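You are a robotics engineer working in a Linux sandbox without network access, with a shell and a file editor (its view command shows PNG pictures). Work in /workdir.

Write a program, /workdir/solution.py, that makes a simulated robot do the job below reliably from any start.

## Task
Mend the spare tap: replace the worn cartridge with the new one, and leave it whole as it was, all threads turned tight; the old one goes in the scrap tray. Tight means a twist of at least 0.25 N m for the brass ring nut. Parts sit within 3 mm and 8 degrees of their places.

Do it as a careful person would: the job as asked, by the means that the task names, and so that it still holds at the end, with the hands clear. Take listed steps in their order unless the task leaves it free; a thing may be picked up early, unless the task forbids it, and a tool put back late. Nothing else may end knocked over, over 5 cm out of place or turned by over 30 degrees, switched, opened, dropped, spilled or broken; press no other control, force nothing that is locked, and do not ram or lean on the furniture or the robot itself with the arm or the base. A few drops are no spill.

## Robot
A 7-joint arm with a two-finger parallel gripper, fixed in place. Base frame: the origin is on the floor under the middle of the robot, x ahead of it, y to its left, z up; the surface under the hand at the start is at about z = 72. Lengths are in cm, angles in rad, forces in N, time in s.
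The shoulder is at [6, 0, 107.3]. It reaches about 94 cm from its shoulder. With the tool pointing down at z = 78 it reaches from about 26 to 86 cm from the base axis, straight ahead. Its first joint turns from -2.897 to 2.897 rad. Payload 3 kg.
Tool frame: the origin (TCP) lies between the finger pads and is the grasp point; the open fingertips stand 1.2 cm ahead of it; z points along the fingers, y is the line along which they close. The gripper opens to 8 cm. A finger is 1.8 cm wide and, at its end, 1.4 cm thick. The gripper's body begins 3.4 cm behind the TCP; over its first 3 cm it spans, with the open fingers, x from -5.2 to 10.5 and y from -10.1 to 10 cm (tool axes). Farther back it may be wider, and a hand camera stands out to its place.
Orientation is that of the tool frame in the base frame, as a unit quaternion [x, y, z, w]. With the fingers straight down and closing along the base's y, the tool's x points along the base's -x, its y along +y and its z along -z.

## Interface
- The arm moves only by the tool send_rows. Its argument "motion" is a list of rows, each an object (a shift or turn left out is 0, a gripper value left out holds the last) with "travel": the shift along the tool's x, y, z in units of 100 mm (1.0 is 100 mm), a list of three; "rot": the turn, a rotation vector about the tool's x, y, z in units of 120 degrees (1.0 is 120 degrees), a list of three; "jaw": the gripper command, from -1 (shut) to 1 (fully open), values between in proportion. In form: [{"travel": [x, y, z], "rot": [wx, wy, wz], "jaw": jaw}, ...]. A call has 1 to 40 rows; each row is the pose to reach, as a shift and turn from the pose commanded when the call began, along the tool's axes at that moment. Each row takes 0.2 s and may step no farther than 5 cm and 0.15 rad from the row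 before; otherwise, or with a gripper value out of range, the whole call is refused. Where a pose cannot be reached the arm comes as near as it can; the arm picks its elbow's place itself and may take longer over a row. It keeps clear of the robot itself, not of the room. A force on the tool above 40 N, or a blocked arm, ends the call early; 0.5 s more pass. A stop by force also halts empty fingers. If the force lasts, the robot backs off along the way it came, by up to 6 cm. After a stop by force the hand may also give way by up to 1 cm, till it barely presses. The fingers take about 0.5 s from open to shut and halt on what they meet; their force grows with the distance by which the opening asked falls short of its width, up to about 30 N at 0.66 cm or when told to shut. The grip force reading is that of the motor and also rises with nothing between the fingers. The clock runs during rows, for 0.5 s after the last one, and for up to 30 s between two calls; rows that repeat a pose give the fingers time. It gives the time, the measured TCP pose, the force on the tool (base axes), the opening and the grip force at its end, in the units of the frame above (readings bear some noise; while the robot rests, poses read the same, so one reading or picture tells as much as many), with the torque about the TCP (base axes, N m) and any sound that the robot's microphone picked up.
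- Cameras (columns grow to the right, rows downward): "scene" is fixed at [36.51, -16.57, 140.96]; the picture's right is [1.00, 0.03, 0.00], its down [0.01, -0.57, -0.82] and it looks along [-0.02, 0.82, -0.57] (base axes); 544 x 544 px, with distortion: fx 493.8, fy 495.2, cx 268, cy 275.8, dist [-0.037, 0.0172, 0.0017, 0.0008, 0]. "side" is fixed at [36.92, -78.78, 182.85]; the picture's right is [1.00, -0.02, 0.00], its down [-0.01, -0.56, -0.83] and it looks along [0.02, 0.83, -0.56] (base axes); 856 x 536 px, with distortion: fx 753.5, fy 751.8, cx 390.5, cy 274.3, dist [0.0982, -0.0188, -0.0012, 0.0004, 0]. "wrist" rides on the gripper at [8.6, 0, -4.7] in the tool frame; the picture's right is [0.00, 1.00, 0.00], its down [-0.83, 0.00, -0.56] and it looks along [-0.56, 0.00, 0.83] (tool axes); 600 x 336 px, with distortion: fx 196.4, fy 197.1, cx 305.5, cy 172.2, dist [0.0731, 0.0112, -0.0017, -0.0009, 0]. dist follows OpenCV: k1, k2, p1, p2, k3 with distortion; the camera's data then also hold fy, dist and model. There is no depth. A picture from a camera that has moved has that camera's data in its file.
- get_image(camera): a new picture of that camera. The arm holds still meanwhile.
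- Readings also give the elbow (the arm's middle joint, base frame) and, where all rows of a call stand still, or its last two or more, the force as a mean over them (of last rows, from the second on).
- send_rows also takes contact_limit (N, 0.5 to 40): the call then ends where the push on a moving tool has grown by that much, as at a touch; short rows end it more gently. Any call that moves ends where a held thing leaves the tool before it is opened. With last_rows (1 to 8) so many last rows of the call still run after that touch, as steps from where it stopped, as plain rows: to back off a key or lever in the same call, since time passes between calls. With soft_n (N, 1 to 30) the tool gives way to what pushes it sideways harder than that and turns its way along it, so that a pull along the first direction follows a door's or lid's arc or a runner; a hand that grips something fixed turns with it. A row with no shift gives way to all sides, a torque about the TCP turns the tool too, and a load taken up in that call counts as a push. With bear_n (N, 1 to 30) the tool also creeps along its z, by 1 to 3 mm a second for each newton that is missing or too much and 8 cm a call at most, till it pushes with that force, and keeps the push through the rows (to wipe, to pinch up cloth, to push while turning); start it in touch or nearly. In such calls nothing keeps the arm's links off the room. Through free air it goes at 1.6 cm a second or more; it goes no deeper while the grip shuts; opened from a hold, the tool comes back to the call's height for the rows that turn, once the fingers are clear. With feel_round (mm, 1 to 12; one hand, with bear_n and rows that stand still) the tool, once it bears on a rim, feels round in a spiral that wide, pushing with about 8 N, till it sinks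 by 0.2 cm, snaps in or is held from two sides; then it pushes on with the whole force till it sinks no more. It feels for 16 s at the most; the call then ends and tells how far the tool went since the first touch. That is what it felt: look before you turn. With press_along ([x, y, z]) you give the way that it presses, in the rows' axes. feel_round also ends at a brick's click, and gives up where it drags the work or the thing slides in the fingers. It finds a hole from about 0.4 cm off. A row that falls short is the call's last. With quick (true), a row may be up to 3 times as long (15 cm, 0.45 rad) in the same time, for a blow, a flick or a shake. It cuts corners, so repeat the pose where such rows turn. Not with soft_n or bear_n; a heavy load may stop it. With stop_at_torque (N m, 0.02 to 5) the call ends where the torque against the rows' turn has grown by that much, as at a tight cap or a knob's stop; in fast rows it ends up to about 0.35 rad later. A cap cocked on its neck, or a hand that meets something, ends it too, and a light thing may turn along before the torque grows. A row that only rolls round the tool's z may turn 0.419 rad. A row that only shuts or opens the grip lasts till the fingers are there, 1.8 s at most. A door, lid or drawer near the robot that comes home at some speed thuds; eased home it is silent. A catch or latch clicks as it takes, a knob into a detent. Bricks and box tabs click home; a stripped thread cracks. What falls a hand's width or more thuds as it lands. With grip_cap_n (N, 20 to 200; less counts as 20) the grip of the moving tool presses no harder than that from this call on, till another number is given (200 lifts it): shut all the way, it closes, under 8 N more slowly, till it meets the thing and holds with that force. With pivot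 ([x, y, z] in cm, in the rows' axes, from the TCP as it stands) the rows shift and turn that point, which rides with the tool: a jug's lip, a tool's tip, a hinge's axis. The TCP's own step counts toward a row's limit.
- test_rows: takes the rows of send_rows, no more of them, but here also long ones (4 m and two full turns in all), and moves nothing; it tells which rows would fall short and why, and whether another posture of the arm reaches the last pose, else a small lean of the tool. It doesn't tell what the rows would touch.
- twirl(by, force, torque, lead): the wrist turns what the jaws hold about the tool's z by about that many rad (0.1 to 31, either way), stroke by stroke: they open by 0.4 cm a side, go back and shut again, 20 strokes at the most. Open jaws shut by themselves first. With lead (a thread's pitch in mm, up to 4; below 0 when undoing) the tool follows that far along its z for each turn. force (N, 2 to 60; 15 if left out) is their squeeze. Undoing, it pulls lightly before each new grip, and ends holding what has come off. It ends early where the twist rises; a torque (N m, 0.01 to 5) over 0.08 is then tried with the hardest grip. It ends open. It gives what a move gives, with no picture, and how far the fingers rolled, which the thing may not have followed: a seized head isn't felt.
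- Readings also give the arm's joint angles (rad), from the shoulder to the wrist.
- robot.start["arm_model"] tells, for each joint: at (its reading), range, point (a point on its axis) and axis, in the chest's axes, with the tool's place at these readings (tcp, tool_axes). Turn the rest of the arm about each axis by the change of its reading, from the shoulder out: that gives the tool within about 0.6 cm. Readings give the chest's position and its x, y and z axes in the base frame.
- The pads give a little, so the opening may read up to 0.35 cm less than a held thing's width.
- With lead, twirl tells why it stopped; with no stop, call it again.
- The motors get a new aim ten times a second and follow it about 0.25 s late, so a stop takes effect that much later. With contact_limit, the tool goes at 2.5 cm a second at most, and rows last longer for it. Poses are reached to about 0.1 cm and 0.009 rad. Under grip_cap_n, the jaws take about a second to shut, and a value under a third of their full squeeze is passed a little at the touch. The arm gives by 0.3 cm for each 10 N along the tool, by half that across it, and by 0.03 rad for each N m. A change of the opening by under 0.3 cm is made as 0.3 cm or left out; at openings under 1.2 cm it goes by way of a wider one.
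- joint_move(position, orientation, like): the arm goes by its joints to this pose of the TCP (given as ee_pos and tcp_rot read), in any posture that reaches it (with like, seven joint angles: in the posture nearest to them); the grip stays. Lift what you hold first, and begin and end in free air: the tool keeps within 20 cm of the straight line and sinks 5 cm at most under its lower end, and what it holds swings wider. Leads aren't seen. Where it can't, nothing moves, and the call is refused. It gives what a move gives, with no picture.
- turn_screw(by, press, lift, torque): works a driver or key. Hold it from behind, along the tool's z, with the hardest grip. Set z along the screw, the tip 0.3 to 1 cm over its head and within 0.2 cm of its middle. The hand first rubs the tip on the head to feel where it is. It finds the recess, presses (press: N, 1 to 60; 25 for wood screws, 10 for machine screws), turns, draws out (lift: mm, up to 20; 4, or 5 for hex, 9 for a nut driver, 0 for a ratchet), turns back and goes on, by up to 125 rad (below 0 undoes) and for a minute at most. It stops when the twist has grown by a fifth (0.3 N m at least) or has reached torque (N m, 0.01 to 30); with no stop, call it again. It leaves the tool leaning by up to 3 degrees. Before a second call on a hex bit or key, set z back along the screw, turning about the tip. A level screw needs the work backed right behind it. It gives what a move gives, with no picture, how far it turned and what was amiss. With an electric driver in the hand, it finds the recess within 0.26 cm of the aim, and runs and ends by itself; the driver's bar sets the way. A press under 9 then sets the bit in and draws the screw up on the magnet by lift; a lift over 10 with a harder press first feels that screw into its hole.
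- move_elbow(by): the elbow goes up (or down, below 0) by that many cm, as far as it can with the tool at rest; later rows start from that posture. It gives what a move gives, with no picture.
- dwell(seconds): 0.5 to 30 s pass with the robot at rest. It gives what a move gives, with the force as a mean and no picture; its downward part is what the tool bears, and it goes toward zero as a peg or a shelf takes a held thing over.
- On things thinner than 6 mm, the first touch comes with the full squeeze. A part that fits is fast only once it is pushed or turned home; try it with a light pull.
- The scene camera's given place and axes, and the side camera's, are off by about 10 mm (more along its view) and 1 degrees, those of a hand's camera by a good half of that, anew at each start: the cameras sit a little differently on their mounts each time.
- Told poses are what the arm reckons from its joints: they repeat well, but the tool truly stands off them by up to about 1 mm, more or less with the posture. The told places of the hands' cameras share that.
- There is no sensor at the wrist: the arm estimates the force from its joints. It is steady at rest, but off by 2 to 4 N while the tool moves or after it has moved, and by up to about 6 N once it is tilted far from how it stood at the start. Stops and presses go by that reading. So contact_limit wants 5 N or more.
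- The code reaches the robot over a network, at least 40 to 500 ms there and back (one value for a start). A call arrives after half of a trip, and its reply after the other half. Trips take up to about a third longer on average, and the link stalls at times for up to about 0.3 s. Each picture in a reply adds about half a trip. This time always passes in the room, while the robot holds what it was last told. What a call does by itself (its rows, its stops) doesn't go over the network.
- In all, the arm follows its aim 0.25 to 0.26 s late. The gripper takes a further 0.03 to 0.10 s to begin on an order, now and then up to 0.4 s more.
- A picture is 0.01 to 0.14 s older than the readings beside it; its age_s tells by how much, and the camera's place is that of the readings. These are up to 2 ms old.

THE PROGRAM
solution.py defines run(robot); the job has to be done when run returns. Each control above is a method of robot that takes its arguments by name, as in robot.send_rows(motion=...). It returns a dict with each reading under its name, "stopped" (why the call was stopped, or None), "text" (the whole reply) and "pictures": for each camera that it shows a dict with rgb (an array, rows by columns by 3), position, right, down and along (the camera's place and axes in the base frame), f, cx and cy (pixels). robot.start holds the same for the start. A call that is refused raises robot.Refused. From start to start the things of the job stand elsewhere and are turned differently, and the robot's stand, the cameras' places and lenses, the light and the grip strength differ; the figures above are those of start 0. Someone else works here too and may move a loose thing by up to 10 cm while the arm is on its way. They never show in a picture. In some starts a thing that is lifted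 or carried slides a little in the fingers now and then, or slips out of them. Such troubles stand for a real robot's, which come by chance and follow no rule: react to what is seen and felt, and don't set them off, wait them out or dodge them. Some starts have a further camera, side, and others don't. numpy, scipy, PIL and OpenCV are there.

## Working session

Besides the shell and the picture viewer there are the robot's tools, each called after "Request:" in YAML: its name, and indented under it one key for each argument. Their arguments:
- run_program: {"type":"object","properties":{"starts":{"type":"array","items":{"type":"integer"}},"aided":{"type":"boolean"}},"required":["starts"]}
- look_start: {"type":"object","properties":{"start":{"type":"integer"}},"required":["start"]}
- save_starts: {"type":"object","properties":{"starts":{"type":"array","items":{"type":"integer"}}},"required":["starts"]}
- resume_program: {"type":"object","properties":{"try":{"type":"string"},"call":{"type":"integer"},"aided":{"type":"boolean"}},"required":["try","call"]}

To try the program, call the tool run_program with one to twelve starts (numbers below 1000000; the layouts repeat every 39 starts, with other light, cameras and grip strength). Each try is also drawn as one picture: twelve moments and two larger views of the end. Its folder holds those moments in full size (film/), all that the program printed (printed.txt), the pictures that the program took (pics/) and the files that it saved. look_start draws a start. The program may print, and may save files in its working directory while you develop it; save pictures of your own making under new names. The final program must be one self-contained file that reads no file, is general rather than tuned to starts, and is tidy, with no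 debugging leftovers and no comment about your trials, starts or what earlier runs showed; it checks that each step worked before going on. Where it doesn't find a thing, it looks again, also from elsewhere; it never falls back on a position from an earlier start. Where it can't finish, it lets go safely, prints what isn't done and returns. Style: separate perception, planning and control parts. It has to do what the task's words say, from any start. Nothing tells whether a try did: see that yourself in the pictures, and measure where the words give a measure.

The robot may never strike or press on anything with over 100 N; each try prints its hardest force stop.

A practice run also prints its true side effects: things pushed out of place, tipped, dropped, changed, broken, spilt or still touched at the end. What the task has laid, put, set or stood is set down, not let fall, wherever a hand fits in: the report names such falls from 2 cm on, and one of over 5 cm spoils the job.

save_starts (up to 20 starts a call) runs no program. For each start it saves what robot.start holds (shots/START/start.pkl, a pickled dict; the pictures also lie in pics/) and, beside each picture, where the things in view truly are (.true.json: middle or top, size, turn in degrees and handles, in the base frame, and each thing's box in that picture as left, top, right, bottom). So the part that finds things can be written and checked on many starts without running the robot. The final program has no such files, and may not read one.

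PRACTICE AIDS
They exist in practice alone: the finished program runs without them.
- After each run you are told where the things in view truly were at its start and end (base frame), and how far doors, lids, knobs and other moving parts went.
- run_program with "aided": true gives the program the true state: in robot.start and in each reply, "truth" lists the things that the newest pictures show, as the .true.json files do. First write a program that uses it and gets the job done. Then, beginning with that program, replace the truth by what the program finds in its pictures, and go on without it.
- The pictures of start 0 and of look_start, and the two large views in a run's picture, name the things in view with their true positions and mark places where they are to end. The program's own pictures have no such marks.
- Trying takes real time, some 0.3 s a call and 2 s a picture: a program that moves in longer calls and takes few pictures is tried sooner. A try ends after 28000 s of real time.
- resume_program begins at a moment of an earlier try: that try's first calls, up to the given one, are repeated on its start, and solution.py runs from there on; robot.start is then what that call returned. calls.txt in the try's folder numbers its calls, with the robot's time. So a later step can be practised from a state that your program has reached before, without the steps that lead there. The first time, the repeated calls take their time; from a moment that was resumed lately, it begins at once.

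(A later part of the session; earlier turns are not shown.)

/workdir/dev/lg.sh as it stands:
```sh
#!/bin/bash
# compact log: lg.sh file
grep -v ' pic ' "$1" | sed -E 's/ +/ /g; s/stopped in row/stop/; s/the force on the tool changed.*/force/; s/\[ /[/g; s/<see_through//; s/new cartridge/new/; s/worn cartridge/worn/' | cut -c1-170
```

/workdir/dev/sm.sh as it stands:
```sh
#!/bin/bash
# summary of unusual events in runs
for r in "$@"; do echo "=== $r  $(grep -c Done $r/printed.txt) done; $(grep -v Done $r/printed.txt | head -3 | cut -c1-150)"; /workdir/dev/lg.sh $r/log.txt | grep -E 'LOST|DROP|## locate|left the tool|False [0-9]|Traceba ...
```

Request:
run_program:
  starts: [52,53,54,55,56,57,58,59]
  aided: true

```text
start 52: the program ran to its end; ended at 687 s after 234 calls; force stops 0; side effects: none; picture: runs/029_start52/film.png
truly, at the start (base frame, cm): new cartridge middle [38.1, 67.2, 76.5], turned 118.0 degrees; chrome dome middle [51.3, 56.9, 85.5], turned -45.0 degrees; chrome lever middle [54.1, 54.0, 89.0], turned -45.0 degrees; scrap tray top [62.2, 37.5, 73.4], turned -45.0 degrees
truly, at the end (base frame, cm): new cartridge middle [51.1, 57.0, 85.7], turned -46.0 degrees; chrome dome middle [51.2, 57.0, 85.5], turned 178.0 degrees; chrome lever middle [54.0, 54.1, 89.0], turned -46.0 degrees; worn cartridge middle [62.3, 37.6, 76.9], turned -1.0 degrees; scrap tray top [62.2, 37.5, 73.4], turned -45.0 degrees; spare tap middle [54.8, 53.2, 79.3], turned -47.0 degrees; green work board middle [52.7, 55.5, 72.5], turned -45.0 degrees; scrap tray middle [62.2, 37.5, 74.1], turned -45.0 degrees
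Done: take off the lever
Done: take off the dome
Done: take off the ring nut
Done: put the worn cartridge in the scrap tray
Done: fit the new cartridge
Done: fit the ring nut
Done: fit the dome
Done: fit the lever

start 53: the program ran to its end; ended at 344 s after 147 calls; force stops 1, the hardest at 40 N; side effects: none; picture: runs/029_start53/film.png
truly, at the start (base frame, cm): new cartridge middle [25.8, 78.6, 76.5], turned -149.0 degrees; chrome dome middle [40.7, 67.5, 85.5], turned -45.0 degrees; chrome lever middle [43.5, 64.7, 89.0], turned -45.0 degrees; scrap tray top [51.6, 48.1, 73.4], turned -45.0 degrees
truly, at the end (base frame, cm): new cartridge middle [25.8, 78.6, 76.5], turned -149.0 degrees; brass ring nut middle [42.3, 38.2, 73.0], turned 18.0 degrees; chrome dome middle [19.2, 61.5, 73.3], turned -45.0 degrees; chrome lever middle [29.7, 50.7, 74.2], turned -45.0 degrees; worn cartridge middle [46.7, 55.3, 76.5], turned -162.0 degrees; scrap tray top [51.6, 48.1, 73.4], turned -45.0 degrees; spare tap middle [44.4, 63.8, 79.3], turned -45.0 degrees; green work board middle [42.1, 66.1, 72.5], turned -45.0 degrees; scrap tray middle [51.6, 48.1, 74.1], turned -45.0 degrees
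Done: take off the lever
Done: take off the dome
Done: take off the ring nut
Stopped: the worn cartridge lies where the hand can't take it. Not done: put the worn cartridge in the scrap tray; fit the new cartridge; fit the ring nut; fit the dome; fit the lever

start 54: the program ran to its end; ended at 347 s after 155 calls; force stops 0; side effects: tap worn was dropped, not set down; picture: runs/029_start54/film.png
truly, at the start (base frame, cm): new cartridge middle [34.3, 68.1, 76.5], turned -5.0 degrees; chrome dome middle [47.7, 60.5, 85.5], turned -45.0 degrees; chrome lever middle [50.6, 57.6, 89.0], turned -45.0 degrees; scrap tray top [58.7, 41.0, 73.4], turned -45.0 degrees
truly, at the end (base frame, cm): new cartridge middle [34.3, 68.1, 76.5], turned -5.0 degrees; brass ring nut middle [18.4, 62.0, 73.0], turned 19.0 degrees; chrome dome middle [26.2, 54.3, 73.3], turned -45.0 degrees; chrome lever middle [36.8, 43.8, 74.2], turned -45.0 degrees; worn cartridge middle [43.6, 35.7, 73.7], turned -165.0 degrees; scrap tray top [58.7, 41.0, 73.4], turned -45.0 degrees; spare tap middle [51.4, 56.8, 79.3], turned -45.0 degrees; green work board middle [49.2, 59.1, 72.5], turned -45.0 degrees; scrap tray middle [58.7, 41.0, 74.1], turned -45.0 degrees
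Done: take off the lever
Done: take off the dome
Done: take off the ring nut
Stopped: the worn cartridge lies where the hand can't take it. Not done: put the worn cartridge in the scrap tray; fit the new cartridge; fit the ring nut; fit the dome; fit the lever

start 55: the program ran to its end; ended at 678 s after 254 calls; force stops 0; side effects: none; picture: runs/029_start55/film.png
truly, at the start (base frame, cm): new cartridge middle [30.8, 71.7, 76.5], turned -5.0 degrees; chrome dome middle [44.2, 64.0, 85.5], turned -45.0 degrees; chrome lever middle [47.1, 61.1, 89.0], turned -45.0 degrees; scrap tray top [55.2, 44.5, 73.4], turned -45.0 degrees; scrap tray middle [55.2, 44.5, 74.1], turned -45.0 degrees
truly, at the end (base frame, cm): new cartridge middle [44.1, 64.1, 85.7], turned -44.0 degrees; chrome dome middle [44.1, 64.1, 85.5], turned -46.0 degrees; chrome lever middle [47.0, 61.2, 89.0], turned -45.0 degrees; worn cartridge middle [55.2, 44.8, 76.9], turned 1.0 degrees; scrap tray top [55.1, 44.6, 73.4], turned -45.0 degrees; spare tap middle [47.8, 60.4, 79.3], turned -46.0 degrees; green work board middle [45.6, 62.6, 72.5], turned -45.0 degrees; scrap tray middle [55.1, 44.6, 74.1], turned -45.0 degrees
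Done: take off the lever
Done: take off the dome
Done: take off the ring nut
Done: put the worn cartridge in the scrap tray
Done: fit the new cartridge
Done: fit the ring nut
Done: fit the dome
Done: fit the lever

start 56: the program ran to its end; ended at 462 s after 183 calls; force stops 1, the hardest at 40 N; side effects: none; picture: runs/029_start56/film.png
truly, at the start (base frame, cm): new cartridge middle [44.9, 64.6, 76.5], turned -5.0 degrees; chrome dome middle [58.3, 56.9, 85.5], turned -45.0 degrees; chrome lever middle [61.2, 54.0, 89.0], turned -45.0 degrees; scrap tray top [69.3, 37.5, 73.4], turned -45.0 degrees
truly, at the end (base frame, cm): new cartridge middle [58.1, 57.0, 85.7], turned -46.0 degrees; chrome dome middle [58.2, 57.0, 85.5], turned -46.0 degrees; chrome lever middle [61.1, 54.1, 89.0], turned -46.0 degrees; worn cartridge middle [68.6, 37.9, 76.9], turned 11.0 degrees; scrap tray top [69.3, 37.5, 73.4], turned -45.0 degrees; spare tap middle [61.9, 53.3, 79.3], turned -46.0 degrees; green work board middle [59.8, 55.5, 72.5], turned -45.0 degrees; scrap tray middle [69.3, 37.5, 74.1], turned -45.0 degrees
Done: take off the lever
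Done: take off the dome
Done: take off the ring nut
Done: put the worn cartridge in the scrap tray
Done: fit the new cartridge
Done: fit the ring nut
Done: fit the dome
Done: fit the lever

start 57: the program ran to its end; ended at 86 s after 29 calls; force stops 0; side effects: none; picture: runs/029_start57/film.png
truly, at the start (base frame, cm): new cartridge middle [41.4, 68.1, 76.5], turned -5.0 degrees; chrome dome middle [54.8, 60.5, 85.5], turned -45.0 degrees; chrome lever middle [57.7, 57.6, 89.0], turned -45.0 degrees; scrap tray top [65.8, 41.0, 73.4], turned -45.0 degrees; spare tap middle [58.5, 56.7, 79.3], turned -45.0 degrees
truly, at the end (base frame, cm): new cartridge middle [41.4, 68.1, 76.5], turned -5.0 degrees; chrome dome middle [54.8, 60.5, 85.5], turned -45.0 degrees; chrome lever middle [50.8, 50.8, 75.2], turned -45.0 degrees; worn cartridge middle [54.7, 60.4, 85.7], turned -45.0 degrees; scrap tray top [65.8, 41.0, 73.4], turned -45.0 degrees; spare tap middle [58.5, 56.8, 79.3], turned -45.0 degrees; green work board middle [56.2, 59.0, 72.5], turned -45.0 degrees; scrap tray middle [65.8, 41.0, 74.1], turned -45.0 degrees
Stopped: the lever lies where the hand can't take it. Not done: take off the lever; take off the dome; take off the ring nut; put the worn cartridge in the scrap tray; fit the new cartridge; fit the ring nut; fit the dome; fit the lever

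start 58: the program ran to its end; ended at 326 s after 258 calls; force stops 0; side effects: none; picture: runs/029_start58/film.png
truly, at the start (base frame, cm): new cartridge middle [35.4, 79.0, 76.5], turned 30.0 degrees; chrome dome middle [47.7, 67.5, 85.5], turned -45.0 degrees; chrome lever middle [50.6, 64.7, 89.0], turned -45.0 degrees; scrap tray top [58.7, 48.1, 73.4], turned -45.0 degrees; spare tap middle [51.4, 63.8, 79.3], turned -45.0 degrees
truly, at the end (base frame, cm): new cartridge middle [35.4, 79.0, 76.5], turned 30.0 degrees; brass ring nut middle [18.5, 69.1, 74.4], turned 91.0 degrees; chrome dome middle [26.2, 61.4, 73.3], turned -45.0 degrees; chrome lever middle [36.9, 50.7, 74.2], turned -45.0 degrees; worn cartridge middle [47.6, 67.5, 85.7], turned -45.0 degrees; scrap tray top [58.7, 48.1, 73.4], turned -45.0 degrees; spare tap middle [51.4, 63.8, 79.3], turned -45.0 degrees; green work board middle [49.1, 66.1, 72.5], turned -45.0 degrees; scrap tray middle [58.7, 48.1, 74.1], turned -45.0 degrees
Done: take off the lever
Done: take off the dome
Stopped: the ring nut lies where the hand can't take it. Not done: take off the ring nut; put the worn cartridge in the scrap tray; fit the new cartridge; fit the ring nut; fit the dome; fit the lever

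start 59: the program ran to its end; ended at 487 s after 232 calls; force stops 2, the hardest at 40 N; side effects: tap body was pushed out of place; picture: runs/029_start59/film.png
truly, at the start (base frame, cm): new cartridge middle [30.6, 66.4, 76.5], turned -140.0 degrees; chrome dome middle [44.2, 56.9, 85.5], turned -45.0 degrees; chrome lever middle [47.1, 54.0, 89.0], turned -45.0 degrees; scrap tray top [55.2, 37.5, 73.4], turned -45.0 degrees
truly, at the end (base frame, cm): new cartridge middle [30.6, 66.4, 76.5], turned -140.0 degrees; brass ring nut middle [37.9, 35.6, 73.0], turned 178.0 degrees; chrome dome middle [22.5, 50.8, 73.3], turned -45.0 degrees; chrome lever middle [28.8, 38.8, 74.2], turned -93.0 degrees; worn cartridge middle [43.8, 57.1, 85.7], turned 63.0 degrees; scrap tray top [55.2, 37.5, 73.4], turned -45.0 degrees; spare tap middle [46.1, 61.8, 79.3], turned 64.0 degrees; green work board middle [45.6, 55.5, 72.5], turned -45.0 degrees; scrap tray middle [55.2, 37.5, 74.1], turned -45.0 degrees
Done: take off the lever
Done: take off the dome
Done: take off the ring nut
Stopped: the arm was held up on its way. Not done: put the worn cartridge in the scrap tray; fit the new cartridge; fit the ring nut; fit the dome; fit the lever
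```

```bash
cd /workdir; dev/sm.sh runs/029_* | cut -c1-135
```

```text
=== runs/029_start52  8 done; 
 ## locate new at [-16.57 -2.06 0.01] yaw 26 tilt 0 | err [-0.07 -0.01 -0.04] yaw -2 tilt 0 rib True 4.1s
 !!!! DROP lever row 13 of 21
 ## locate lever at [0.26 -15.43 -0.99] yaw -53 tilt 0 | err [0.03 -0.11 -0.04] yaw 1 tilt 0 rib True 7.9s
 ## confirm LOST [40.42 45.84 74.01]
 ## locate lever at [-8.77 -16.37 -0.99] yaw -61 tilt 0 | err [-0.01 -0.12 -0.04] yaw 1 tilt 0 rib True 12.8s
 !!!! DROP dome row 4 of 23
 ## locate dome not loose rib True 3.8s
 !!!! DROP dome row 21 of 23
 ## locate dome at [-0.32 -16.76 -0.99] yaw 0 tilt 0 | err [-0.09 -0.03 0.01] yaw 0 tilt 0 rib True 3.7s
 ## confirm LOST [29.63 50.84 74. ]
 ## locate lever at [-9.37 -19.7 -0.99] yaw -93 tilt 0 | err [-0.12 -0.22 -0.04] yaw 1 tilt 0 rib True 7.3s
=== runs/029_start53  3 done; Stopped: the worn cartridge lies where the hand can't take it. Not done: put the worn cartridge in the sc
 ## locate new at [-18.22 -2.64 0.01] yaw 121 tilt 0 | err [0.11 -0.08 -0.04] yaw -0 tilt 0 rib False 3.8s
 59 t150 travel<land<put_down n27 [0.27 -0.27 93.28] [436 0 0] q7 -178 F[1 -1 0] w 0.00 off[0.52 -0.34 6.13] tilt 12 stop 4: the held t
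 ## locate ring nut not loose rib False 2.7s
 !!!! DROP worn row 9 of 17
 ## locate worn at [1.96 -8.25 1.95] yaw 145 tilt 89 | err [0.09 -0.07 -0.02] yaw -80 tilt 90 rib False 3.3s
 !!!! DROP worn row 1 of 17
113 t267 withdraw<recover n5 [1.94 -10.5 84.91] [226 0 0] q7 20 F[1 0 -4] w 0.00 ['stops so far: 1, the hardest at 40 N']
114 t269 jaws<withdraw<recover n3 [1.92 -10.5 84.89] [226 0 0] q7 20 F[1 0 -4] w 8.01 ['stops so far: 1, the hardest at 40 N']
115 t272 travel<look_round<locate n13 [1.87 -10.48 95.52] [164 0 0] q7 79 F[0 -2 -1] w 8.01 ['stops so far: 1, the hardest at 40 N']
117 t277 travel<look_round<locate n19 [1.9 -10.42 95.45] [284 0 0] q7 -36 F[2 -2 1] w 8.01 ['stops so far: 1, the hardest at 40 N']
119 t282 travel<look_round<locate n19 [1.9 -10.49 95.53] [404 0 0] q7 -149 F[1 -1 0] w 8.01 ['stops so far: 1, the hardest at 40 N']
 ## locate worn at [6.79 -8.17 1.8 ] yaw 137 tilt 91 | err [0.06 0.01 0.04] yaw 91 tilt 90 rib False 3.9s
121 t292 travel<measure_tray<scrap n28 [16.35 -9.15 97.97] [225 0 0] q7 8 F[1 -1 -2] w 8.01 ['stops so far: 1, the hardest at 40 N']
125 t296 travel<pick<shift n9 [7.08 -10.67 81.81] [226 -1 -3] q7 14 F[1 0 0] w 8.01 ['stops so far: 1, the hardest at 40 N']
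126 t297 jaws<pick<shift n3 [7.08 -10.68 81.81] [226 -1 -3] q7 14 F[1 0 0] w 6.60 ['stops so far: 1, the hardest at 40 N']
127 t298 pick<shift<scrap n2 [7.13 -10.58 81.69] [226 -1 -3] q7 14 F[1 0 0] w 6.60 ['stops so far: 1, the hardest at 40 N']
129 t300 pick<shift<scrap n3 [6.99 -10.68 78.59] [226 -1 -3] q7 14 F[0 -1 0] w 6.60 ['stops so far: 1, the hardest at 40 N']
131 t303 feel<pick<shift n8 [6.75 -10.55 74.82] [226 -1 -3] q7 14 F[1 -1 1] w 6.60 ['stops so far: 1, the hardest at 40 N']
132 t305 jaws<close_on<pick n3 [6.79 -10.58 74.77] [226 -1 -3] q7 14 F[0 -1 -1] w 3.35 ['stops so far: 1, the hardest at 40 N']
 !!!! DROP worn row 9 of 14
133 t308 travel<land<shift n14 [16.52 -7.73 82.83] [255 0 0] q7 -19 F[1 -1 -1] w 4.37 off[-5.65 1.59 6.41] tilt 0 ['stops so far: 1, th
134 t310 travel<land<shift n3 [16.52 -7.73 82.83] [255 0 0] q7 -19 F[1 -1 -1] w 0.00 off[-5.65 1.59 6.41] tilt 0 ['stops so far: 1, the
135 t311 withdraw<recover n5 [16.6 -7.74 89.79] [255 0 0] q7 -20 F[2 -1 0] w 0.00 ['stops so far: 1, the hardest at 40 N']
136 t313 jaws<withdraw<recover n3 [16.59 -7.74 89.77] [255 0 0] q7 -20 F[2 -1 0] w 7.98 ['stops so far: 1, the hardest at 40 N']
137 t318 travel<look_round<locate n18 [16.46 -7.73 95.51] [151 0 0] q7 78 F[0 -2 0] w 7.98 ['stops so far: 1, the hardest at 40 N']
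139 t322 travel<look_round<locate n19 [16.5 -7.75 95.46] [271 0 0] q7 -35 F[0 -2 -1] w 7.98 ['stops so far: 1, the hardest at 40 N']
141 t327 travel<look_round<locate n19 [16.55 -7.75 95.5 ] [391 0 0] q7 -149 F[2 -1 0] w 7.98 ['stops so far: 1, the hardest at 40 N']
 ## locate worn at [12.86 -4.56 0.01] yaw 136 tilt 0 | err [-0.01 0.03 -0.04] yaw 28 tilt 0 rib False 3.5s
143 t336 travel<measure_tray<scrap n26 [16.32 -9.05 98.09] [225 0 0] q7 9 F[0 -1 -1] w 7.98 ['stops so far: 1, the hardest at 40 N']
145 t340 jaws<let_go<stand_clear n3 [16.33 -9.06 98.06] [225 0 0] q7 9 F[0 -1 -1] w 7.98 ['stops so far: 1, the hardest at 40 N']
146 t342 withdraw<stand_clear<run n5 [16.33 -9.01 105.06] [225 0 0] q7 8 F[1 -1 0] w 7.98 ['stops so far: 1, the hardest at 40 N']
147 t344 travel<stand_clear<run n6 [0.03 -14.01 105.04] [225 0 0] q7 25 F[0 0 0] w 7.98 ['stops so far: 1, the hardest at 40 N']
=== runs/029_start54  3 done; Stopped: the worn cartridge lies where the hand can't take it. Not done: put the worn cartridge in the sc
 !!!! DROP ring nut row 7 of 28
 ## locate ring nut at [-4.5 -4.03 4.5 ] yaw 0 tilt 0 | err [0.23 -0. -0.05] yaw -0 tilt 0 rib True 2.7s
 ## locate ring nut at [-21.94 -19.59 -0.99] yaw 0 tilt 0 | err [0.09 0.05 -0.04] yaw -0 tilt 0 rib True 2.9s
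 !!!! DROP worn row 4 of 17
 ## locate worn not loose rib True 3.7s
 ## locate worn not loose rib True 3.6s
 ## locate worn at [54.23 14. 0.75] yaw 29 tilt 82 | err [51.83 -0.24 0.45] yaw -76 tilt 90 rib True 20.5s
=== runs/029_start55  8 done; 
 !!!! DROP dome row 1 of 24
 ## locate dome not loose rib True 4.0s
 !!!! DROP new row 14 of 18
 ## locate new at [-9.02 -1.52 1.76] yaw -135 tilt 90 | err [-0. -0.03 -0.02] yaw -90 tilt 90 rib False 7.4s
 ## locate new at [-17.01 -9.7 1.76] yaw 91 tilt 90 | err [0.12 -0.03 0.01] yaw 90 tilt 90 rib False 3.1s
 ## locate new at [-15.29 -8.64 0.01] yaw 82 tilt 0 | err [0.05 0.06 -0.04] yaw 3 tilt 0 rib True 3.7s
 !!!! DROP ring nut row 6 of 25
 ## locate ring nut at [-16.13 -15.27 -0.99] yaw 0 tilt 0 | err [0.16 0.08 -0.04] yaw 0 tilt 0 rib True 3.0s
=== runs/029_start56  8 done; 
 !!!! DROP ring nut row 21 of 26
 ## locate ring nut at [-16.78 -14.95 -0.99] yaw 0 tilt 0 | err [0.04 0.03 -0.04] yaw 0 tilt 0 rib True 2.3s
 !!!! DROP worn row 6 of 15
 ## locate worn at [10.21 -8.76 0.01] yaw 78 tilt 0 | err [0.03 0.15 -0.04] yaw -165 tilt 0 rib True 3.9s
 !!!! DROP worn row 11 of 13
 ## locate worn at [20.65 -6.21 0.41] yaw 146 tilt 0 | err [-0.09 0.14 -0.04] yaw -135 tilt 0 rib True 3.0s
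161 t420 jaws<let_go<press_home n3 [-0.03 0.06 85.82] [224 -1 0] q7 7 F[-2 -1 0] w 8.01 ['stops so far: 1, the hardest at 40 N']
162 t422 withdraw<install n5 [-0.06 0.06 92.71] [224 -1 0] q7 7 F[-1 0 -1] w 8.01 ['stops so far: 1, the hardest at 40 N']
163 t423 travel<measure_tap<install n3 [-0.02 -0.07 95.98] [224 0 0] q7 6 F[-2 0 0] w 8.01 ['stops so far: 1, the hardest at 40 N']
165 t428 travel<pick<install n19 [0.44 -19.57 80.84] [315 0 0] q7 -72 F[-2 0 -1] w 8.01 ['stops so far: 1, the hardest at 40 N']
166 t429 jaws<pick<install n3 [0.45 -19.57 80.84] [315 0 0] q7 -72 F[-2 0 -1] w 7.49 ['stops so far: 1, the hardest at 40 N']
167 t430 pick<install n2 [0.51 -19.47 80.73] [315 0 0] q7 -72 F[-1 0 0] w 7.49 ['stops so far: 1, the hardest at 40 N']
169 t431 pick<install n3 [0.46 -19.53 78.14] [315 0 0] q7 -71 F[-2 0 1] w 7.49 ['stops so far: 1, the hardest at 40 N']
171 t434 feel<pick<install n9 [0.52 -19.52 73.74] [315 0 0] q7 -68 F[-2 0 0] w 7.49 ['stops so far: 1, the hardest at 40 N']
172 t436 jaws<close_on<pick n3 [0.52 -19.52 73.75] [315 0 0] q7 -68 F[-1 0 0] w 4.38 ['stops so far: 1, the hardest at 40 N']
173 t440 travel<insert<install n20 [0.07 0.06 93.25] [314 0 0] q7 -79 F[-2 0 -2] w 4.38 off[0.1 -0.06 -0.03] tilt 0 ['stops so far: 1, 
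175 t446 press_home<install n10 [-0.1 -0.02 88.69] [314 0 0] q7 -78 F[-1 0 14] w 4.38 off[0.14 -0. 0.01] tilt 0 ['stops so far: 1, the 
176 t449 press_home<install n10 [-0.1 -0.05 88.38] [314 0 0] q7 -78 F[-3 -2 28] w 4.38 off[0.14 -0.02 -0.19] tilt 0 ['heard: snap', 'st
177 t450 let_go<press_home<install n3 [-0.1 -0.05 88.37] [314 0 0] q7 -78 F[-1 1 18] w 4.38 ['stops so far: 1, the hardest at 40 N']
178 t452 jaws<let_go<press_home n3 [-0.09 -0.04 88.37] [314 0 0] q7 -78 F[-1 0 0] w 7.49 ['stops so far: 1, the hardest at 40 N']
179 t454 withdraw<install n5 [-0.18 -0.23 94. ] [314 0 -1] q7 -79 F[-2 0 0] w 7.49 ['stops so far: 1, the hardest at 40 N']
180 t455 jaws<withdraw<install n3 [-0.18 -0.23 94. ] [314 0 -1] q7 -79 F[-1 0 0] w 7.98 ['stops so far: 1, the hardest at 40 N']
181 t456 jaws<let_go<stand_clear n3 [-0.18 -0.23 94. ] [314 0 -1] q7 -79 F[-1 0 0] w 7.98 ['stops so far: 1, the hardest at 40 N']
182 t458 withdraw<stand_clear<run n5 [-0.21 -0.16 101.06] [314 0 -1] q7 -80 F[-2 0 0] w 7.98 ['stops so far: 1, the hardest at 40 N']
183 t462 travel<stand_clear<run n16 [-0.01 -13.98 104.96] [224 0 0] q7 7 F[-1 0 0] w 7.98 ['stops so far: 1, the hardest at 40 N']
=== runs/029_start57  0 done; Stopped: the lever lies where the hand can't take it. Not done: take off the lever; take off the dome; ta
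 !!!! DROP lever row 9 of 21
 ## locate lever at [0.04 -9.57 0.01] yaw -45 tilt 0 | err [0.17 0.06 -0.04] yaw 0 tilt 0 rib True 8.0s
=== runs/029_start58  2 done; Stopped: the ring nut lies where the hand can't take it. Not done: take off the ring nut; put the worn ca
 !!!! DROP ring nut row 12 of 27
 ## locate ring nut at [-12.05 -11.53 2.18] yaw 47 tilt 163 | err [0.06 -0.08 0.28] yaw -0 tilt 180 rib True 2.9s
 ## locate ring nut at [-21.82 -19.61 0.97] yaw 118 tilt 178 | err [-0.03 -0.02 -0.08] yaw -0 tilt 177 rib True 2.8s
 ## locate ring nut at [-18.95 -16.84 0.91] yaw -0 tilt 180 | err [-0.03 -0. -0.04] yaw 0 tilt 180 rib True 2.8s
 ## locate ring nut at [-21.83 -19.39 0.97] yaw -124 tilt 178 | err [0.01 0. 0.03] yaw -0 tilt 180 rib True 2.8s
 ## locate ring nut at [-22.51 -20.13 1.5 ] yaw -93 tilt 93 | err [-0.03 -0.03 0.05] yaw 0 tilt 90 rib True 2.4s
=== runs/029_start59  3 done; Stopped: the arm was held up on its way. Not done: put the worn cartridge in the scrap tray; fit the new 
 ## locate new at [-16.18 -2.85 0.01] yaw 126 tilt 0 | err [0.04 0.04 -0.04] yaw -4 tilt 0 rib True 4.9s
 !!!! DROP lever row 13 of 22
 ## locate lever at [2.39 -29.77 1.2 ] yaw -54 tilt 89 | err [0.08 0.15 0.04] yaw 1 tilt 90 rib True 12.5s
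 ## confirm LOST [26.59 35.31 74.22]
 ## locate lever at [2.39 -29.82 1.25] yaw -54 tilt 92 | err [0.05 0.13 0.06] yaw 1 tilt 90 rib True 7.5s
 ## locate lever at [-1.6 -20.96 1.25] yaw -90 tilt 92 | err [0.07 -0.02 0.05] yaw 1 tilt 90 rib True 7.4s
 94 t191 withdraw<recover n5 [-0.81 -18.81 84. ] [354 -8 -8] q7 -124 F[1 0 -3] w 0.02 ['stops so far: 1, the hardest at 40 N']
 95 t192 jaws<withdraw<recover n3 [-0.81 -18.81 84. ] [354 -8 -8] q7 -124 F[1 0 -3] w 8.00 ['stops so far: 1, the hardest at 40 N']
 96 t196 travel<look_round<locate n14 [-1.15 -20.05 95.53] [402 0 0] q7 -160 F[1 1 -1] w 8.00 ['stops so far: 1, the hardest at 40 N']
 98 t201 travel<look_round<locate n19 [-1.04 -20.05 95.51] [281 0 0] q7 -40 F[0 1 -1] w 8.00 ['stops so far: 1, the hardest at 40 N']
100 t205 travel<look_round<locate n19 [-1.02 -20. 95.53] [162 0 0] q7 80 F[0 0 -2] w 8.00 ['stops so far: 1, the hardest at 40 N']
 ## locate lever at [-0.73 -22.47 1.2 ] yaw -92 tilt 90 | err [0.07 -0.09 0.04] yaw 1 tilt 90 rib True 8.5s
111 t219 travel<pick<shift n9 [0.33 -22.6 81.14] [177 0 -7] q7 49 F[1 0 -2] w 8.00 ['stops so far: 1, the hardest at 40 N']
112 t220 jaws<pick<shift n3 [0.32 -22.61 81.14] [177 0 -7] q7 49 F[1 0 -2] w 7.50 ['stops so far: 1, the hardest at 40 N']
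113 t221 pick<shift<set_aside n2 [0.43 -22.56 81.14] [177 0 -7] q7 48 F[2 1 -2] w 7.50 ['stops so far: 1, the hardest at 40 N']
115 t223 pick<shift<set_aside n3 [0.18 -22.31 78.43] [178 0 -7] q7 46 F[1 0 -2] w 7.50 ['stops so far: 1, the hardest at 40 N']
117 t226 feel<pick<shift n9 [-0.16 -21.85 74.17] [177 0 -7] q7 45 F[0 0 -1] w 7.50 ['stops so far: 1, the hardest at 40 N']
118 t227 jaws<close_on<pick n3 [-0.16 -21.85 74.17] [177 0 -7] q7 45 F[0 0 -1] w 4.35 ['stops so far: 1, the hardest at 40 N']
119 t229 travel<land<shift n4 [-0.94 -20.46 76.67] [180 0 0] q7 51 F[1 0 -3] w 4.35 off[0.11 -0.05 0.05] tilt 90 ['stops so far: 1, the
121 t233 jaws<let_go<land n3 [-0.86 -20.37 74.18] [180 0 0] q7 51 F[1 0 -2] w 7.56 ['stops so far: 1, the hardest at 40 N']
122 t234 withdraw<recover n5 [-0.91 -20.35 81.14] [180 0 0] q7 55 F[1 2 -2] w 7.56 ['stops so far: 1, the hardest at 40 N']
123 t236 jaws<withdraw<recover n3 [-0.91 -20.35 81.14] [180 0 0] q7 55 F[1 2 -2] w 8.00 ['stops so far: 1, the hardest at 40 N']
124 t238 travel<look_round<locate n8 [0.04 -19.52 95.51] [161 0 0] q7 79 F[1 1 -2] w 8.00 ['stops so far: 1, the hardest at 40 N']
126 t243 travel<look_round<locate n19 [-0.1 -19.57 95.54] [280 0 0] q7 -40 F[1 0 -2] w 8.00 ['stops so far: 1, the hardest at 40 N']
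128 t248 travel<look_round<locate n19 [-0.1 -19.54 95.52] [401 0 0] q7 -160 F[0 0 -2] w 8.00 ['stops so far: 1, the hardest at 40 N']
 ## locate lever at [-1.29 -21.18 1.26] yaw -90 tilt 92 | err [0.06 0.03 0.05] yaw 0 tilt 90 rib True 7.7s
132 t260 travel<pick<shift n16 [0.02 -18.53 80.78] [358 -17 -9] q7 -133 F[0 -1 -1] w 8.00 ['stops so far: 1, the hardest at 40 N']
133 t261 jaws<pick<shift n3 [0.02 -18.53 80.79] [358 -17 -9] q7 -133 F[0 -1 -1] w 7.50 ['stops so far: 1, the hardest at 40 N']
134 t262 pick<shift<set_aside n2 [-0.03 -18.44 80.79] [358 -17 -9] q7 -133 F[0 -1 -2] w 7.50 ['stops so far: 1, the hardest at 40 N']
136 t264 pick<shift<set_aside n3 [-0.29 -19.24 78.53] [358 -16 -9] q7 -134 F[-1 1 -2] w 7.50 ['stops so far: 1, the hardest at 40 N']
138 t267 feel<pick<shift n9 [-0.77 -20.57 74.3 ] [358 -17 -9] q7 -136 F[1 1 -2] w 7.50 ['stops so far: 1, the hardest at 40 N']
139 t268 jaws<close_on<pick n3 [-0.77 -20.57 74.31] [358 -17 -9] q7 -136 F[1 1 -2] w 4.24 ['stops so far: 1, the hardest at 40 N']
140 t273 travel<land<shift n19 [-0.44 -19.65 76.74] [330 60 0] q7 -53 F[0 -2 -4] w 4.24 off[-0.02 0.01 0.14] tilt 13 ['stops so far: 1,
141 t275 feel<land<shift n7 [-0.31 -19.58 74.37] [331 60 0] q7 -53 F[0 -2 -4] w 4.24 off[0.03 0.08 0.08] tilt 13 ['stops so far: 1, the
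142 t276 jaws<let_go<land n3 [-0.31 -19.58 74.37] [330 60 0] q7 -53 F[0 -2 -3] w 7.56 ['stops so far: 1, the hardest at 40 N']
143 t278 withdraw<recover n5 [-6.19 -21.17 77.92] [330 60 0] q7 -53 F[0 -1 -4] w 7.56 ['stops so far: 1, the hardest at 40 N']
144 t279 jaws<withdraw<recover n3 [-6.19 -21.17 77.92] [330 60 0] q7 -53 F[0 -1 -4] w 8.00 ['stops so far: 1, the hardest at 40 N']
145 t285 travel<look_round<locate n25 [-0. -19.56 95.51] [401 0 0] q7 -162 F[1 1 0] w 8.00 ['stops so far: 1, the hardest at 40 N']
147 t289 travel<look_round<locate n19 [-0.07 -19.47 95.47] [281 0 0] q7 -43 F[0 0 -1] w 8.00 ['stops so far: 1, the hardest at 40 N']
149 t294 travel<look_round<locate n19 [-0.03 -19.54 95.53] [160 0 0] q7 78 F[2 0 -1] w 8.00 ['stops so far: 1, the hardest at 40 N']
 ## locate lever at [-0.75 -20.88 -0.99] yaw -93 tilt 0 | err [0.01 -0.17 -0.04] yaw 0 tilt 0 rib True 4.2s
151 t301 travel<measure_tap<take_off n11 [-0.02 -0.02 96. ] [225 0 0] q7 -5 F[-1 0 -1] w 8.00 ['stops so far: 1, the hardest at 40 N']
153 t302 travel<take_off<set_aside n3 [-0.02 0.01 90.43] [225 0 0] q7 -6 F[1 0 -2] w 8.00 ['stops so far: 1, the hardest at 40 N']
154 t305 feel<take_off<set_aside n7 [-0.05 0.01 86.11] [225 0 0] q7 -7 F[1 1 -2] w 8.00 ['stops so far: 1, the hardest at 40 N']
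155 t306 jaws<close_on<take_off n3 [0.13 0.01 86.12] [225 0 0] q7 -7 F[4 -3 -2] w 5.42 ['stops so far: 1, the hardest at 40 N']
156 t308 pull_free<take_off<set_aside n5 [-0.07 -0.02 87.06] [225 0 0] q7 -7 F[1 0 -3] w 5.42 off[0.04 -0.04 0.01] tilt 0 ['heard: pop'
 !!!! DROP dome row 1 of 24
157 t310 travel<land<put_down n6 [-0.05 0. 90.6 ] [225 0 0] q7 -6 F[1 0 -2] w 6.43 off[0.08 -0.18 4.45] tilt 0 ['stops so far: 1, the h
158 t311 travel<land<put_down n3 [-0.04 -0.01 90.6 ] [225 0 0] q7 -6 F[1 0 -2] w 0.00 off[0.07 -0.17 4.45] tilt 0 ['stops so far: 1, th
159 t313 withdraw<recover n5 [-0.05 -0.01 97.57] [225 0 0] q7 -3 F[0 0 -3] w 0.00 ['stops so far: 1, the hardest at 40 N']
160 t314 jaws<withdraw<recover n3 [-0.05 -0.01 97.57] [225 0 0] q7 -3 F[0 0 -3] w 7.98 ['stops so far: 1, the hardest at 40 N']
161 t318 travel<look_round<locate n12 [-0.03 -0.01 95.49] [156 0 0] q7 60 F[1 1 0] w 7.98 ['stops so far: 1, the hardest at 40 N']
163 t322 travel<look_round<locate n19 [-0.1 -0.01 95.51] [276 0 0] q7 -52 F[1 0 -2] w 7.98 ['stops so far: 1, the hardest at 40 N']
165 t327 travel<look_round<locate n19 [-0.02 0.03 95.49] [396 0 0] q7 -164 F[0 0 -1] w 7.98 ['stops so far: 1, the hardest at 40 N']
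 ## locate dome not loose rib True 2.7s
167 t335 travel<measure_tap<take_off n26 [0.02 -0.08 96.04] [225 0 0] q7 -4 F[1 2 -2] w 7.98 ['stops so far: 1, the hardest at 40 N']
169 t337 travel<take_off<set_aside n3 [0.07 0.05 90.42] [225 0 0] q7 -6 F[0 1 -2] w 7.98 ['stops so far: 1, the hardest at 40 N']
170 t339 feel<take_off<set_aside n7 [-0.02 0. 86.03] [225 0 0] q7 -7 F[1 1 -2] w 7.98 ['stops so far: 1, the hardest at 40 N']
171 t340 jaws<close_on<take_off n3 [0.03 -0.01 86.06] [225 0 0] q7 -7 F[4 -1 -2] w 5.42 ['stops so far: 1, the hardest at 40 N']
172 t342 pull_free<take_off<set_aside n5 [-0.04 0.01 86.97] [225 0 0] q7 -7 F[1 1 -3] w 5.42 off[0.15 0.01 -0.18] tilt 0 ['stops so far
173 t348 travel<land<put_down n24 [-10.9 -19.63 76.34] [225 0 0] q7 -1 F[-1 0 -2] w 5.42 off[0.11 0. -0.11] tilt 0 ['stops so far: 1, t
175 t352 jaws<let_go<land n3 [-10.99 -19.62 73.72] [225 0 0] q7 -3 F[1 1 -1] w 8.00 ['stops so far: 1, the hardest at 40 N']
176 t353 withdraw<land<put_down n5 [-10.97 -19.62 80.68] [225 0 0] q7 3 F[0 1 -2] w 8.00 ['stops so far: 1, the hardest at 40 N']
178 t357 travel<measure_tap<take_off n12 [-0.11 0.04 96.07] [225 0 0] q7 -5 F[0 1 -2] w 8.00 ['stops so far: 1, the hardest at 40 N']
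180 t361 travel<take_off<set_aside n15 [-0.02 0.02 89.9 ] [146 0 0] q7 67 F[1 0 -3] w 8.00 ['stops so far: 1, the hardest at 40 N']
181 t363 feel<take_off<set_aside n6 [0.04 -0.03 86.02] [145 0 0] q7 67 F[0 0 -2] w 8.00 ['stops so far: 1, the hardest at 40 N']
182 t364 jaws<close_on<take_off n3 [0.03 -0.04 86.01] [145 0 0] q7 66 F[0 1 -2] w 4.75 ['stops so far: 1, the hardest at 40 N']
183 t368 roll<unscrew<take_off n18 [0.1 0.06 86.14] [412 0 0] q7 -178 F[5 0 -3] w 4.68 off[-0.1 -0.02 -0.01] tilt 0 ['stops so far: 1, 
184 t371 jaws<let_go<unscrew n3 [0.1 0.06 86.14] [412 0 0] q7 -178 F[1 0 -2] w 6.49 ['stops so far: 1, the hardest at 40 N']
185 t374 roll<unscrew<take_off n14 [0.02 0.02 86.15] [124 0 0] q7 86 F[0 -2 -2] w 6.49 ['stops so far: 1, the hardest at 40 N']
186 t376 jaws<close_on<unscrew n3 [-0.02 -0.01 86.17] [124 0 0] q7 86 F[-2 -2 -1] w 4.81 ['stops so far: 1, the hardest at 40 N']
187 t380 roll<unscrew<take_off n20 [0.07 0.07 86.34] [411 0 0] q7 -176 F[3 0 -3] w 4.81 off[-0.12 0.01 0.09] tilt 0 ['stops so far: 1, 
188 t382 jaws<let_go<unscrew n3 [0.03 -0.03 86.32] [411 0 0] q7 -176 F[0 1 -2] w 6.51 ['stops so far: 1, the hardest at 40 N']
189 t385 roll<unscrew<take_off n13 [-0.04 -0.06 86.29] [125 0 0] q7 86 F[0 1 -1] w 6.51 ['stops so far: 1, the hardest at 40 N']
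190 t386 jaws<close_on<unscrew n3 [0.01 -0.01 86.28] [125 0 0] q7 85 F[0 1 -1] w 4.72 ['stops so far: 1, the hardest at 40 N']
191 t391 roll<unscrew<take_off n20 [0.1 0.06 86.45] [411 0 0] q7 -177 F[4 1 -2] w 4.68 off[-0.11 -0.01 0. ] tilt 0 ['stops so far: 1, t
192 t392 jaws<let_go<unscrew n3 [-0.02 0.03 86.45] [411 0 0] q7 -177 F[1 1 -1] w 6.49 ['stops so far: 1, the hardest at 40 N']
193 t395 roll<unscrew<take_off n13 [-0. -0.02 86.47] [124 0 0] q7 86 F[0 1 -1] w 6.49 ['stops so far: 1, the hardest at 40 N']
194 t397 jaws<close_on<unscrew n3 [0. 0. 86.49] [125 0 0] q7 86 F[0 1 -1] w 4.83 ['stops so far: 1, the hardest at 40 N']
195 t401 roll<unscrew<take_off n20 [0.03 0.03 86.62] [411 0 0] q7 -177 F[2 0 -2] w 4.83 off[-0.07 -0.08 0.07] tilt 0 ['stops so far: 1,
196 t404 feel<unscrew<take_off n10 [0.03 0.01 87.43] [411 0 0] q7 -176 F[1 0 -3] w 4.83 off[-0.05 -0.07 0.08] tilt 0 ['stops so far: 1,
 !!!! DROP ring nut row 2 of 25
197 t406 travel<land<put_down n7 [0.03 -0.02 92.76] [411 0 0] q7 -177 F[0 0 -1] w 5.82 off[-0.03 0.1 6.21] tilt 0 ['stops so far: 1, th
198 t408 travel<land<put_down n3 [0.03 -0.02 92.76] [411 0 0] q7 -177 F[0 0 -1] w 0.00 off[-0.03 0.1 6.21] tilt 0 ['stops so far: 1, th
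199 t409 withdraw<recover n5 [0.1 -0.04 99.79] [411 0 0] q7 -176 F[0 1 -1] w 0.00 ['stops so far: 1, the hardest at 40 N']
200 t411 jaws<withdraw<recover n3 [0.09 -0.04 99.79] [411 0 0] q7 -176 F[0 1 -1] w 7.98 ['stops so far: 1, the hardest at 40 N']
201 t413 travel<look_round<locate n5 [-0.01 0.03 95.47] [396 0 0] q7 -162 F[1 0 -1] w 7.98 ['stops so far: 1, the hardest at 40 N']
203 t417 travel<look_round<locate n19 [-0. -0.03 95.5 ] [276 0 0] q7 -50 F[0 0 -1] w 7.98 ['stops so far: 1, the hardest at 40 N']
205 t422 travel<look_round<locate n19 [0.02 -0.01 95.49] [156 0 0] q7 62 F[0 -1 -1] w 7.98 ['stops so far: 1, the hardest at 40 N']
 ## locate ring nut not loose rib True 3.3s
207 t428 travel<measure_tap<take_off n12 [0.06 0. 96.02] [225 0 0] q7 -2 F[1 0 -2] w 7.98 ['stops so far: 1, the hardest at 40 N']
209 t432 travel<take_off<set_aside n15 [-0.02 0.01 89.93] [145 0 0] q7 70 F[0 1 -2] w 7.98 ['stops so far: 1, the hardest at 40 N']
210 t434 feel<take_off<set_aside n6 [-0.03 0.03 85.97] [145 0 0] q7 69 F[0 0 -1] w 7.98 ['stops so far: 1, the hardest at 40 N']
211 t436 jaws<close_on<take_off n3 [-0.03 -0.04 85.97] [145 0 0] q7 69 F[0 0 0] w 4.83 ['stops so far: 1, the hardest at 40 N']
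212 t440 roll<unscrew<take_off n18 [-0.48 0.28 86.37] [415 1 0] q7 -176 F[2 11 -3] w 4.83 off[-0.33 -0.03 -0.68] tilt 1 ['stops so far:
214 t444 unscrew<take_off<set_aside n3 [-0.5 0.25 86.59] [415 0 0] q7 -176 F[0 -2 3] w 4.83 off[-0.36 -0.09 -0.66] tilt 0 ['stops so fa
215 t446 jaws<let_go<unscrew n3 [-0.51 0.24 86.58] [415 0 0] q7 -176 F[2 0 -1] w 6.51 ['stops so far: 1, the hardest at 40 N']
216 t449 roll<unscrew<take_off n13 [-0.47 0.25 86.36] [129 0 -1] q7 85 F[1 0 -2] w 6.51 ['stops so far: 1, the hardest at 40 N']
217 t450 jaws<close_on<unscrew n3 [-0.51 0.05 86.33] [130 0 0] q7 85 F[-3 -5 -1] w 4.75 ['stops so far: 1, the hardest at 40 N']
218 t455 roll<unscrew<take_off n19 [-0.46 0.17 86.47] [414 1 0] q7 -176 F[-2 -5 -2] w 4.70 off[0.42 0.01 -0.98] tilt 11 ['stops so far:
219 t457 feel<unscrew<take_off n10 [-0.46 0.21 87.22] [414 0 0] q7 -176 F[-2 -3 -3] w 4.70 off[0.38 -0. -1.03] tilt 11 ['stops so far: 
220 t463 travel<land<put_down n25 [4.85 -9.02 83.99] [283 0 0] q7 -58 F[1 0 -2] w 4.70 off[0.39 0.05 -0.96] tilt 11 ['stops so far: 1, 
221 t469 travel<land<put_down n25 [10.91 -19.57 76.2 ] [135 0 0] q7 56 F[0 0 -2] w 4.70 off[0.43 -0.05 -1.05] tilt 11 ['stops so far: 1
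223 t473 jaws<let_go<land n3 [10.99 -19.59 73.25] [135 0 0] q7 52 F[0 1 -2] w 8.00 ['stops so far: 2, the hardest at 40 N']
224 t474 withdraw<land<put_down n5 [10.97 -19.59 80.23] [135 0 0] q7 61 F[0 0 -1] w 8.00 ['stops so far: 2, the hardest at 40 N']
226 t479 travel<measure_tray<scrap n19 [16.53 -9.01 98.02] [225 0 0] q7 22 F[0 0 -2] w 8.00 ['stops so far: 2, the hardest at 40 N']
228 t481 travel<measure_tap<take_off n7 [9.8 -5.28 98. ] [225 0 0] q7 40 F[0 1 -2] w 8.00 ['out of reach, approached as far as the arm 
229 t482 travel<measure_tap<take_off n5 [9.81 -5.28 97.99] [225 0 0] q7 40 F[0 1 -2] w 8.00 ['out of reach, approached as far as the ar
230 t483 jaws<let_go<stand_clear n3 [9.81 -5.28 97.99] [225 0 0] q7 40 F[0 1 -2] w 8.00 ['stops so far: 2, the hardest at 40 N']
231 t485 withdraw<stand_clear<run n5 [9.85 -5.33 105.07] [225 0 0] q7 38 F[1 1 -2] w 8.00 ['stops so far: 2, the hardest at 40 N']
232 t487 travel<stand_clear<run n5 [-0.04 -13.97 104.91] [225 0 0] q7 52 F[1 0 -3] w 8.00 ['stops so far: 2, the hardest at 40 N']
```

```bash
cd /workdir; dev/lg.sh runs/029_start59/log.txt | grep -v 'find_again\|look_round\| test ' | tail -42 | cut -c1-150
```

```text
194 t397 jaws<close_on<unscrew n3 [0. 0. 86.49] [125 0 0] q7 86 F[0 1 -1] w 4.83 ['stops so far: 1, the hardest at 40 N']
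195 t401 roll<unscrew<take_off n20 [0.03 0.03 86.62] [411 0 0] q7 -177 F[2 0 -2] w 4.83 off[-0.07 -0.08 0.07] tilt 0 ['stops so far: 1, the hardest at
196 t404 feel<unscrew<take_off n10 [0.03 0.01 87.43] [411 0 0] q7 -176 F[1 0 -3] w 4.83 off[-0.05 -0.07 0.08] tilt 0 ['stops so far: 1, the hardest at
 !!!! DROP ring nut row 2 of 25
197 t406 travel<land<put_down n7 [0.03 -0.02 92.76] [411 0 0] q7 -177 F[0 0 -1] w 5.82 off[-0.03 0.1 6.21] tilt 0 ['stops so far: 1, the hardest at 40
198 t408 travel<land<put_down n3 [0.03 -0.02 92.76] [411 0 0] q7 -177 F[0 0 -1] w 0.00 off[-0.03 0.1 6.21] tilt 0 ['stops so far: 1, the hardest at 40
 ## set_aside LOST [44.17 56.97 92.76]
199 t409 withdraw<recover n5 [0.1 -0.04 99.79] [411 0 0] q7 -176 F[0 1 -1] w 0.00 ['stops so far: 1, the hardest at 40 N']
200 t411 jaws<withdraw<recover n3 [0.09 -0.04 99.79] [411 0 0] q7 -176 F[0 1 -1] w 7.98 ['stops so far: 1, the hardest at 40 N']
 ## locate ring nut not loose rib True 3.3s
207 t428 travel<measure_tap<take_off n12 [0.06 0. 96.02] [225 0 0] q7 -2 F[1 0 -2] w 7.98 ['stops so far: 1, the hardest at 40 N']
 ## measure_tap tap [44.16 57.01 73. ] yaw -44.7 | err [-0.03 0.1 ] 0.3 0.2s
209 t432 travel<take_off<set_aside n15 [-0.02 0.01 89.93] [145 0 0] q7 70 F[0 1 -2] w 7.98 ['stops so far: 1, the hardest at 40 N']
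210 t434 feel<take_off<set_aside n6 [-0.03 0.03 85.97] [145 0 0] q7 69 F[0 0 -1] w 7.98 ['stops so far: 1, the hardest at 40 N']
211 t436 jaws<close_on<take_off n3 [-0.03 -0.04 85.97] [145 0 0] q7 69 F[0 0 0] w 4.83 ['stops so far: 1, the hardest at 40 N']
212 t440 roll<unscrew<take_off n18 [-0.48 0.28 86.37] [415 1 0] q7 -176 F[2 11 -3] w 4.83 off[-0.33 -0.03 -0.68] tilt 1 ['stops so far: 1, the hardest
213 t443 feel<unscrew<take_off n10 [-0.24 -0.03 86.84] [415 0 0] q7 -176 F[1 1 -1] w 4.83 off[-0.37 -0.07 -0.71] tilt 0 stop 10: force
214 t444 unscrew<take_off<set_aside n3 [-0.5 0.25 86.59] [415 0 0] q7 -176 F[0 -2 3] w 4.83 off[-0.36 -0.09 -0.66] tilt 0 ['stops so far: 1, the harde
215 t446 jaws<let_go<unscrew n3 [-0.51 0.24 86.58] [415 0 0] q7 -176 F[2 0 -1] w 6.51 ['stops so far: 1, the hardest at 40 N']
216 t449 roll<unscrew<take_off n13 [-0.47 0.25 86.36] [129 0 -1] q7 85 F[1 0 -2] w 6.51 ['stops so far: 1, the hardest at 40 N']
217 t450 jaws<close_on<unscrew n3 [-0.51 0.05 86.33] [130 0 0] q7 85 F[-3 -5 -1] w 4.75 ['stops so far: 1, the hardest at 40 N']
218 t455 roll<unscrew<take_off n19 [-0.46 0.17 86.47] [414 1 0] q7 -176 F[-2 -5 -2] w 4.70 off[0.42 0.01 -0.98] tilt 11 ['stops so far: 1, the hardest
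219 t457 feel<unscrew<take_off n10 [-0.46 0.21 87.22] [414 0 0] q7 -176 F[-2 -3 -3] w 4.70 off[0.38 -0. -1.03] tilt 11 ['stops so far: 1, the hardest 
220 t463 travel<land<put_down n25 [4.85 -9.02 83.99] [283 0 0] q7 -58 F[1 0 -2] w 4.70 off[0.39 0.05 -0.96] tilt 11 ['stops so far: 1, the hardest at 
221 t469 travel<land<put_down n25 [10.91 -19.57 76.2 ] [135 0 0] q7 56 F[0 0 -2] w 4.70 off[0.43 -0.05 -1.05] tilt 11 ['stops so far: 1, the hardest a
222 t471 feel<land<put_down n11 [10.98 -19.59 73.25] [135 0 0] q7 52 F[0 2 -2] w 4.70 off[0.43 0.04 -1. ] tilt 11 stop 10: the force on the tool passe
223 t473 jaws<let_go<land n3 [10.99 -19.59 73.25] [135 0 0] q7 52 F[0 1 -2] w 8.00 ['stops so far: 2, the hardest at 40 N']
224 t474 withdraw<land<put_down n5 [10.97 -19.59 80.23] [135 0 0] q7 61 F[0 0 -1] w 8.00 ['stops so far: 2, the hardest at 40 N']
 ## confirm ring nut at [11. -19.54 -1. ] yaw 135 tilt 0 | err [0.33 -0.21 -0.05] yaw -0 tilt 0 0.3s
 ## set_aside ======== ring nut True 1.1s
226 t479 travel<measure_tray<scrap n19 [16.53 -9.01 98.02] [225 0 0] q7 22 F[0 0 -2] w 8.00 ['stops so far: 2, the hardest at 40 N']
228 t481 travel<measure_tap<take_off n7 [9.8 -5.28 98. ] [225 0 0] q7 40 F[0 1 -2] w 8.00 ['out of reach, approached as far as the arm can: row 3 (row
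229 t482 travel<measure_tap<take_off n5 [9.81 -5.28 97.99] [225 0 0] q7 40 F[0 1 -2] w 8.00 ['out of reach, approached as far as the arm can: row 1 (r
230 t483 jaws<let_go<stand_clear n3 [9.81 -5.28 97.99] [225 0 0] q7 40 F[0 1 -2] w 8.00 ['stops so far: 2, the hardest at 40 N']
231 t485 withdraw<stand_clear<run n5 [9.85 -5.33 105.07] [225 0 0] q7 38 F[1 1 -2] w 8.00 ['stops so far: 2, the hardest at 40 N']
232 t487 travel<stand_clear<run n5 [-0.04 -13.97 104.91] [225 0 0] q7 52 F[1 0 -3] w 8.00 ['stops so far: 2, the hardest at 40 N']
{'name': 'chrome lever', 'centre': [28.8, 38.8, 74.2], 'size': [12.5, 4.4, 4.3], 'yaw': -93.0, 'tilt': 0, 'foot_top_z': [72.0, 76.3]}
{'name': 'chrome dome', 'centre': [22.5, 50.8, 73.3], 'size': [5.5, 5.5, 2.6], 'yaw': -45.0, 'tilt': 0, 'foot_top_z': [72.0, 74.6]}
{'name': 'brass ring nut', 'centre': [37.9, 35.6, 73.0], 'size': [4.9, 4.9, 1.9], 'yaw': 178.0, 'tilt': 0, 'foot_top_z': [72.0, 73.9]}
{'name': 'worn', 'centre': [43.8, 57.1, 85.7], 'size': [3.5, 3.7, 6.9], 'yaw': 63.0, 'tilt': 0, 'foot_top_z': [82.2, 89.1]}
{'name': 'new', 'centre': [30.6, 66.4, 76.5], 'size': [3.5, 3.7, 6.9], 'yaw': -140.0, 'tilt': 0, 'foot_top_z': [73.0, 79.9]}
{'name': 'spare tap', 'centre': [46.1, 61.8, 79.3], 'size': [23.5, 12.0, 12.6], 'yaw': 64.0, 'tilt': 0, 'foot_top_z': [73.0, 85.6]}
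```

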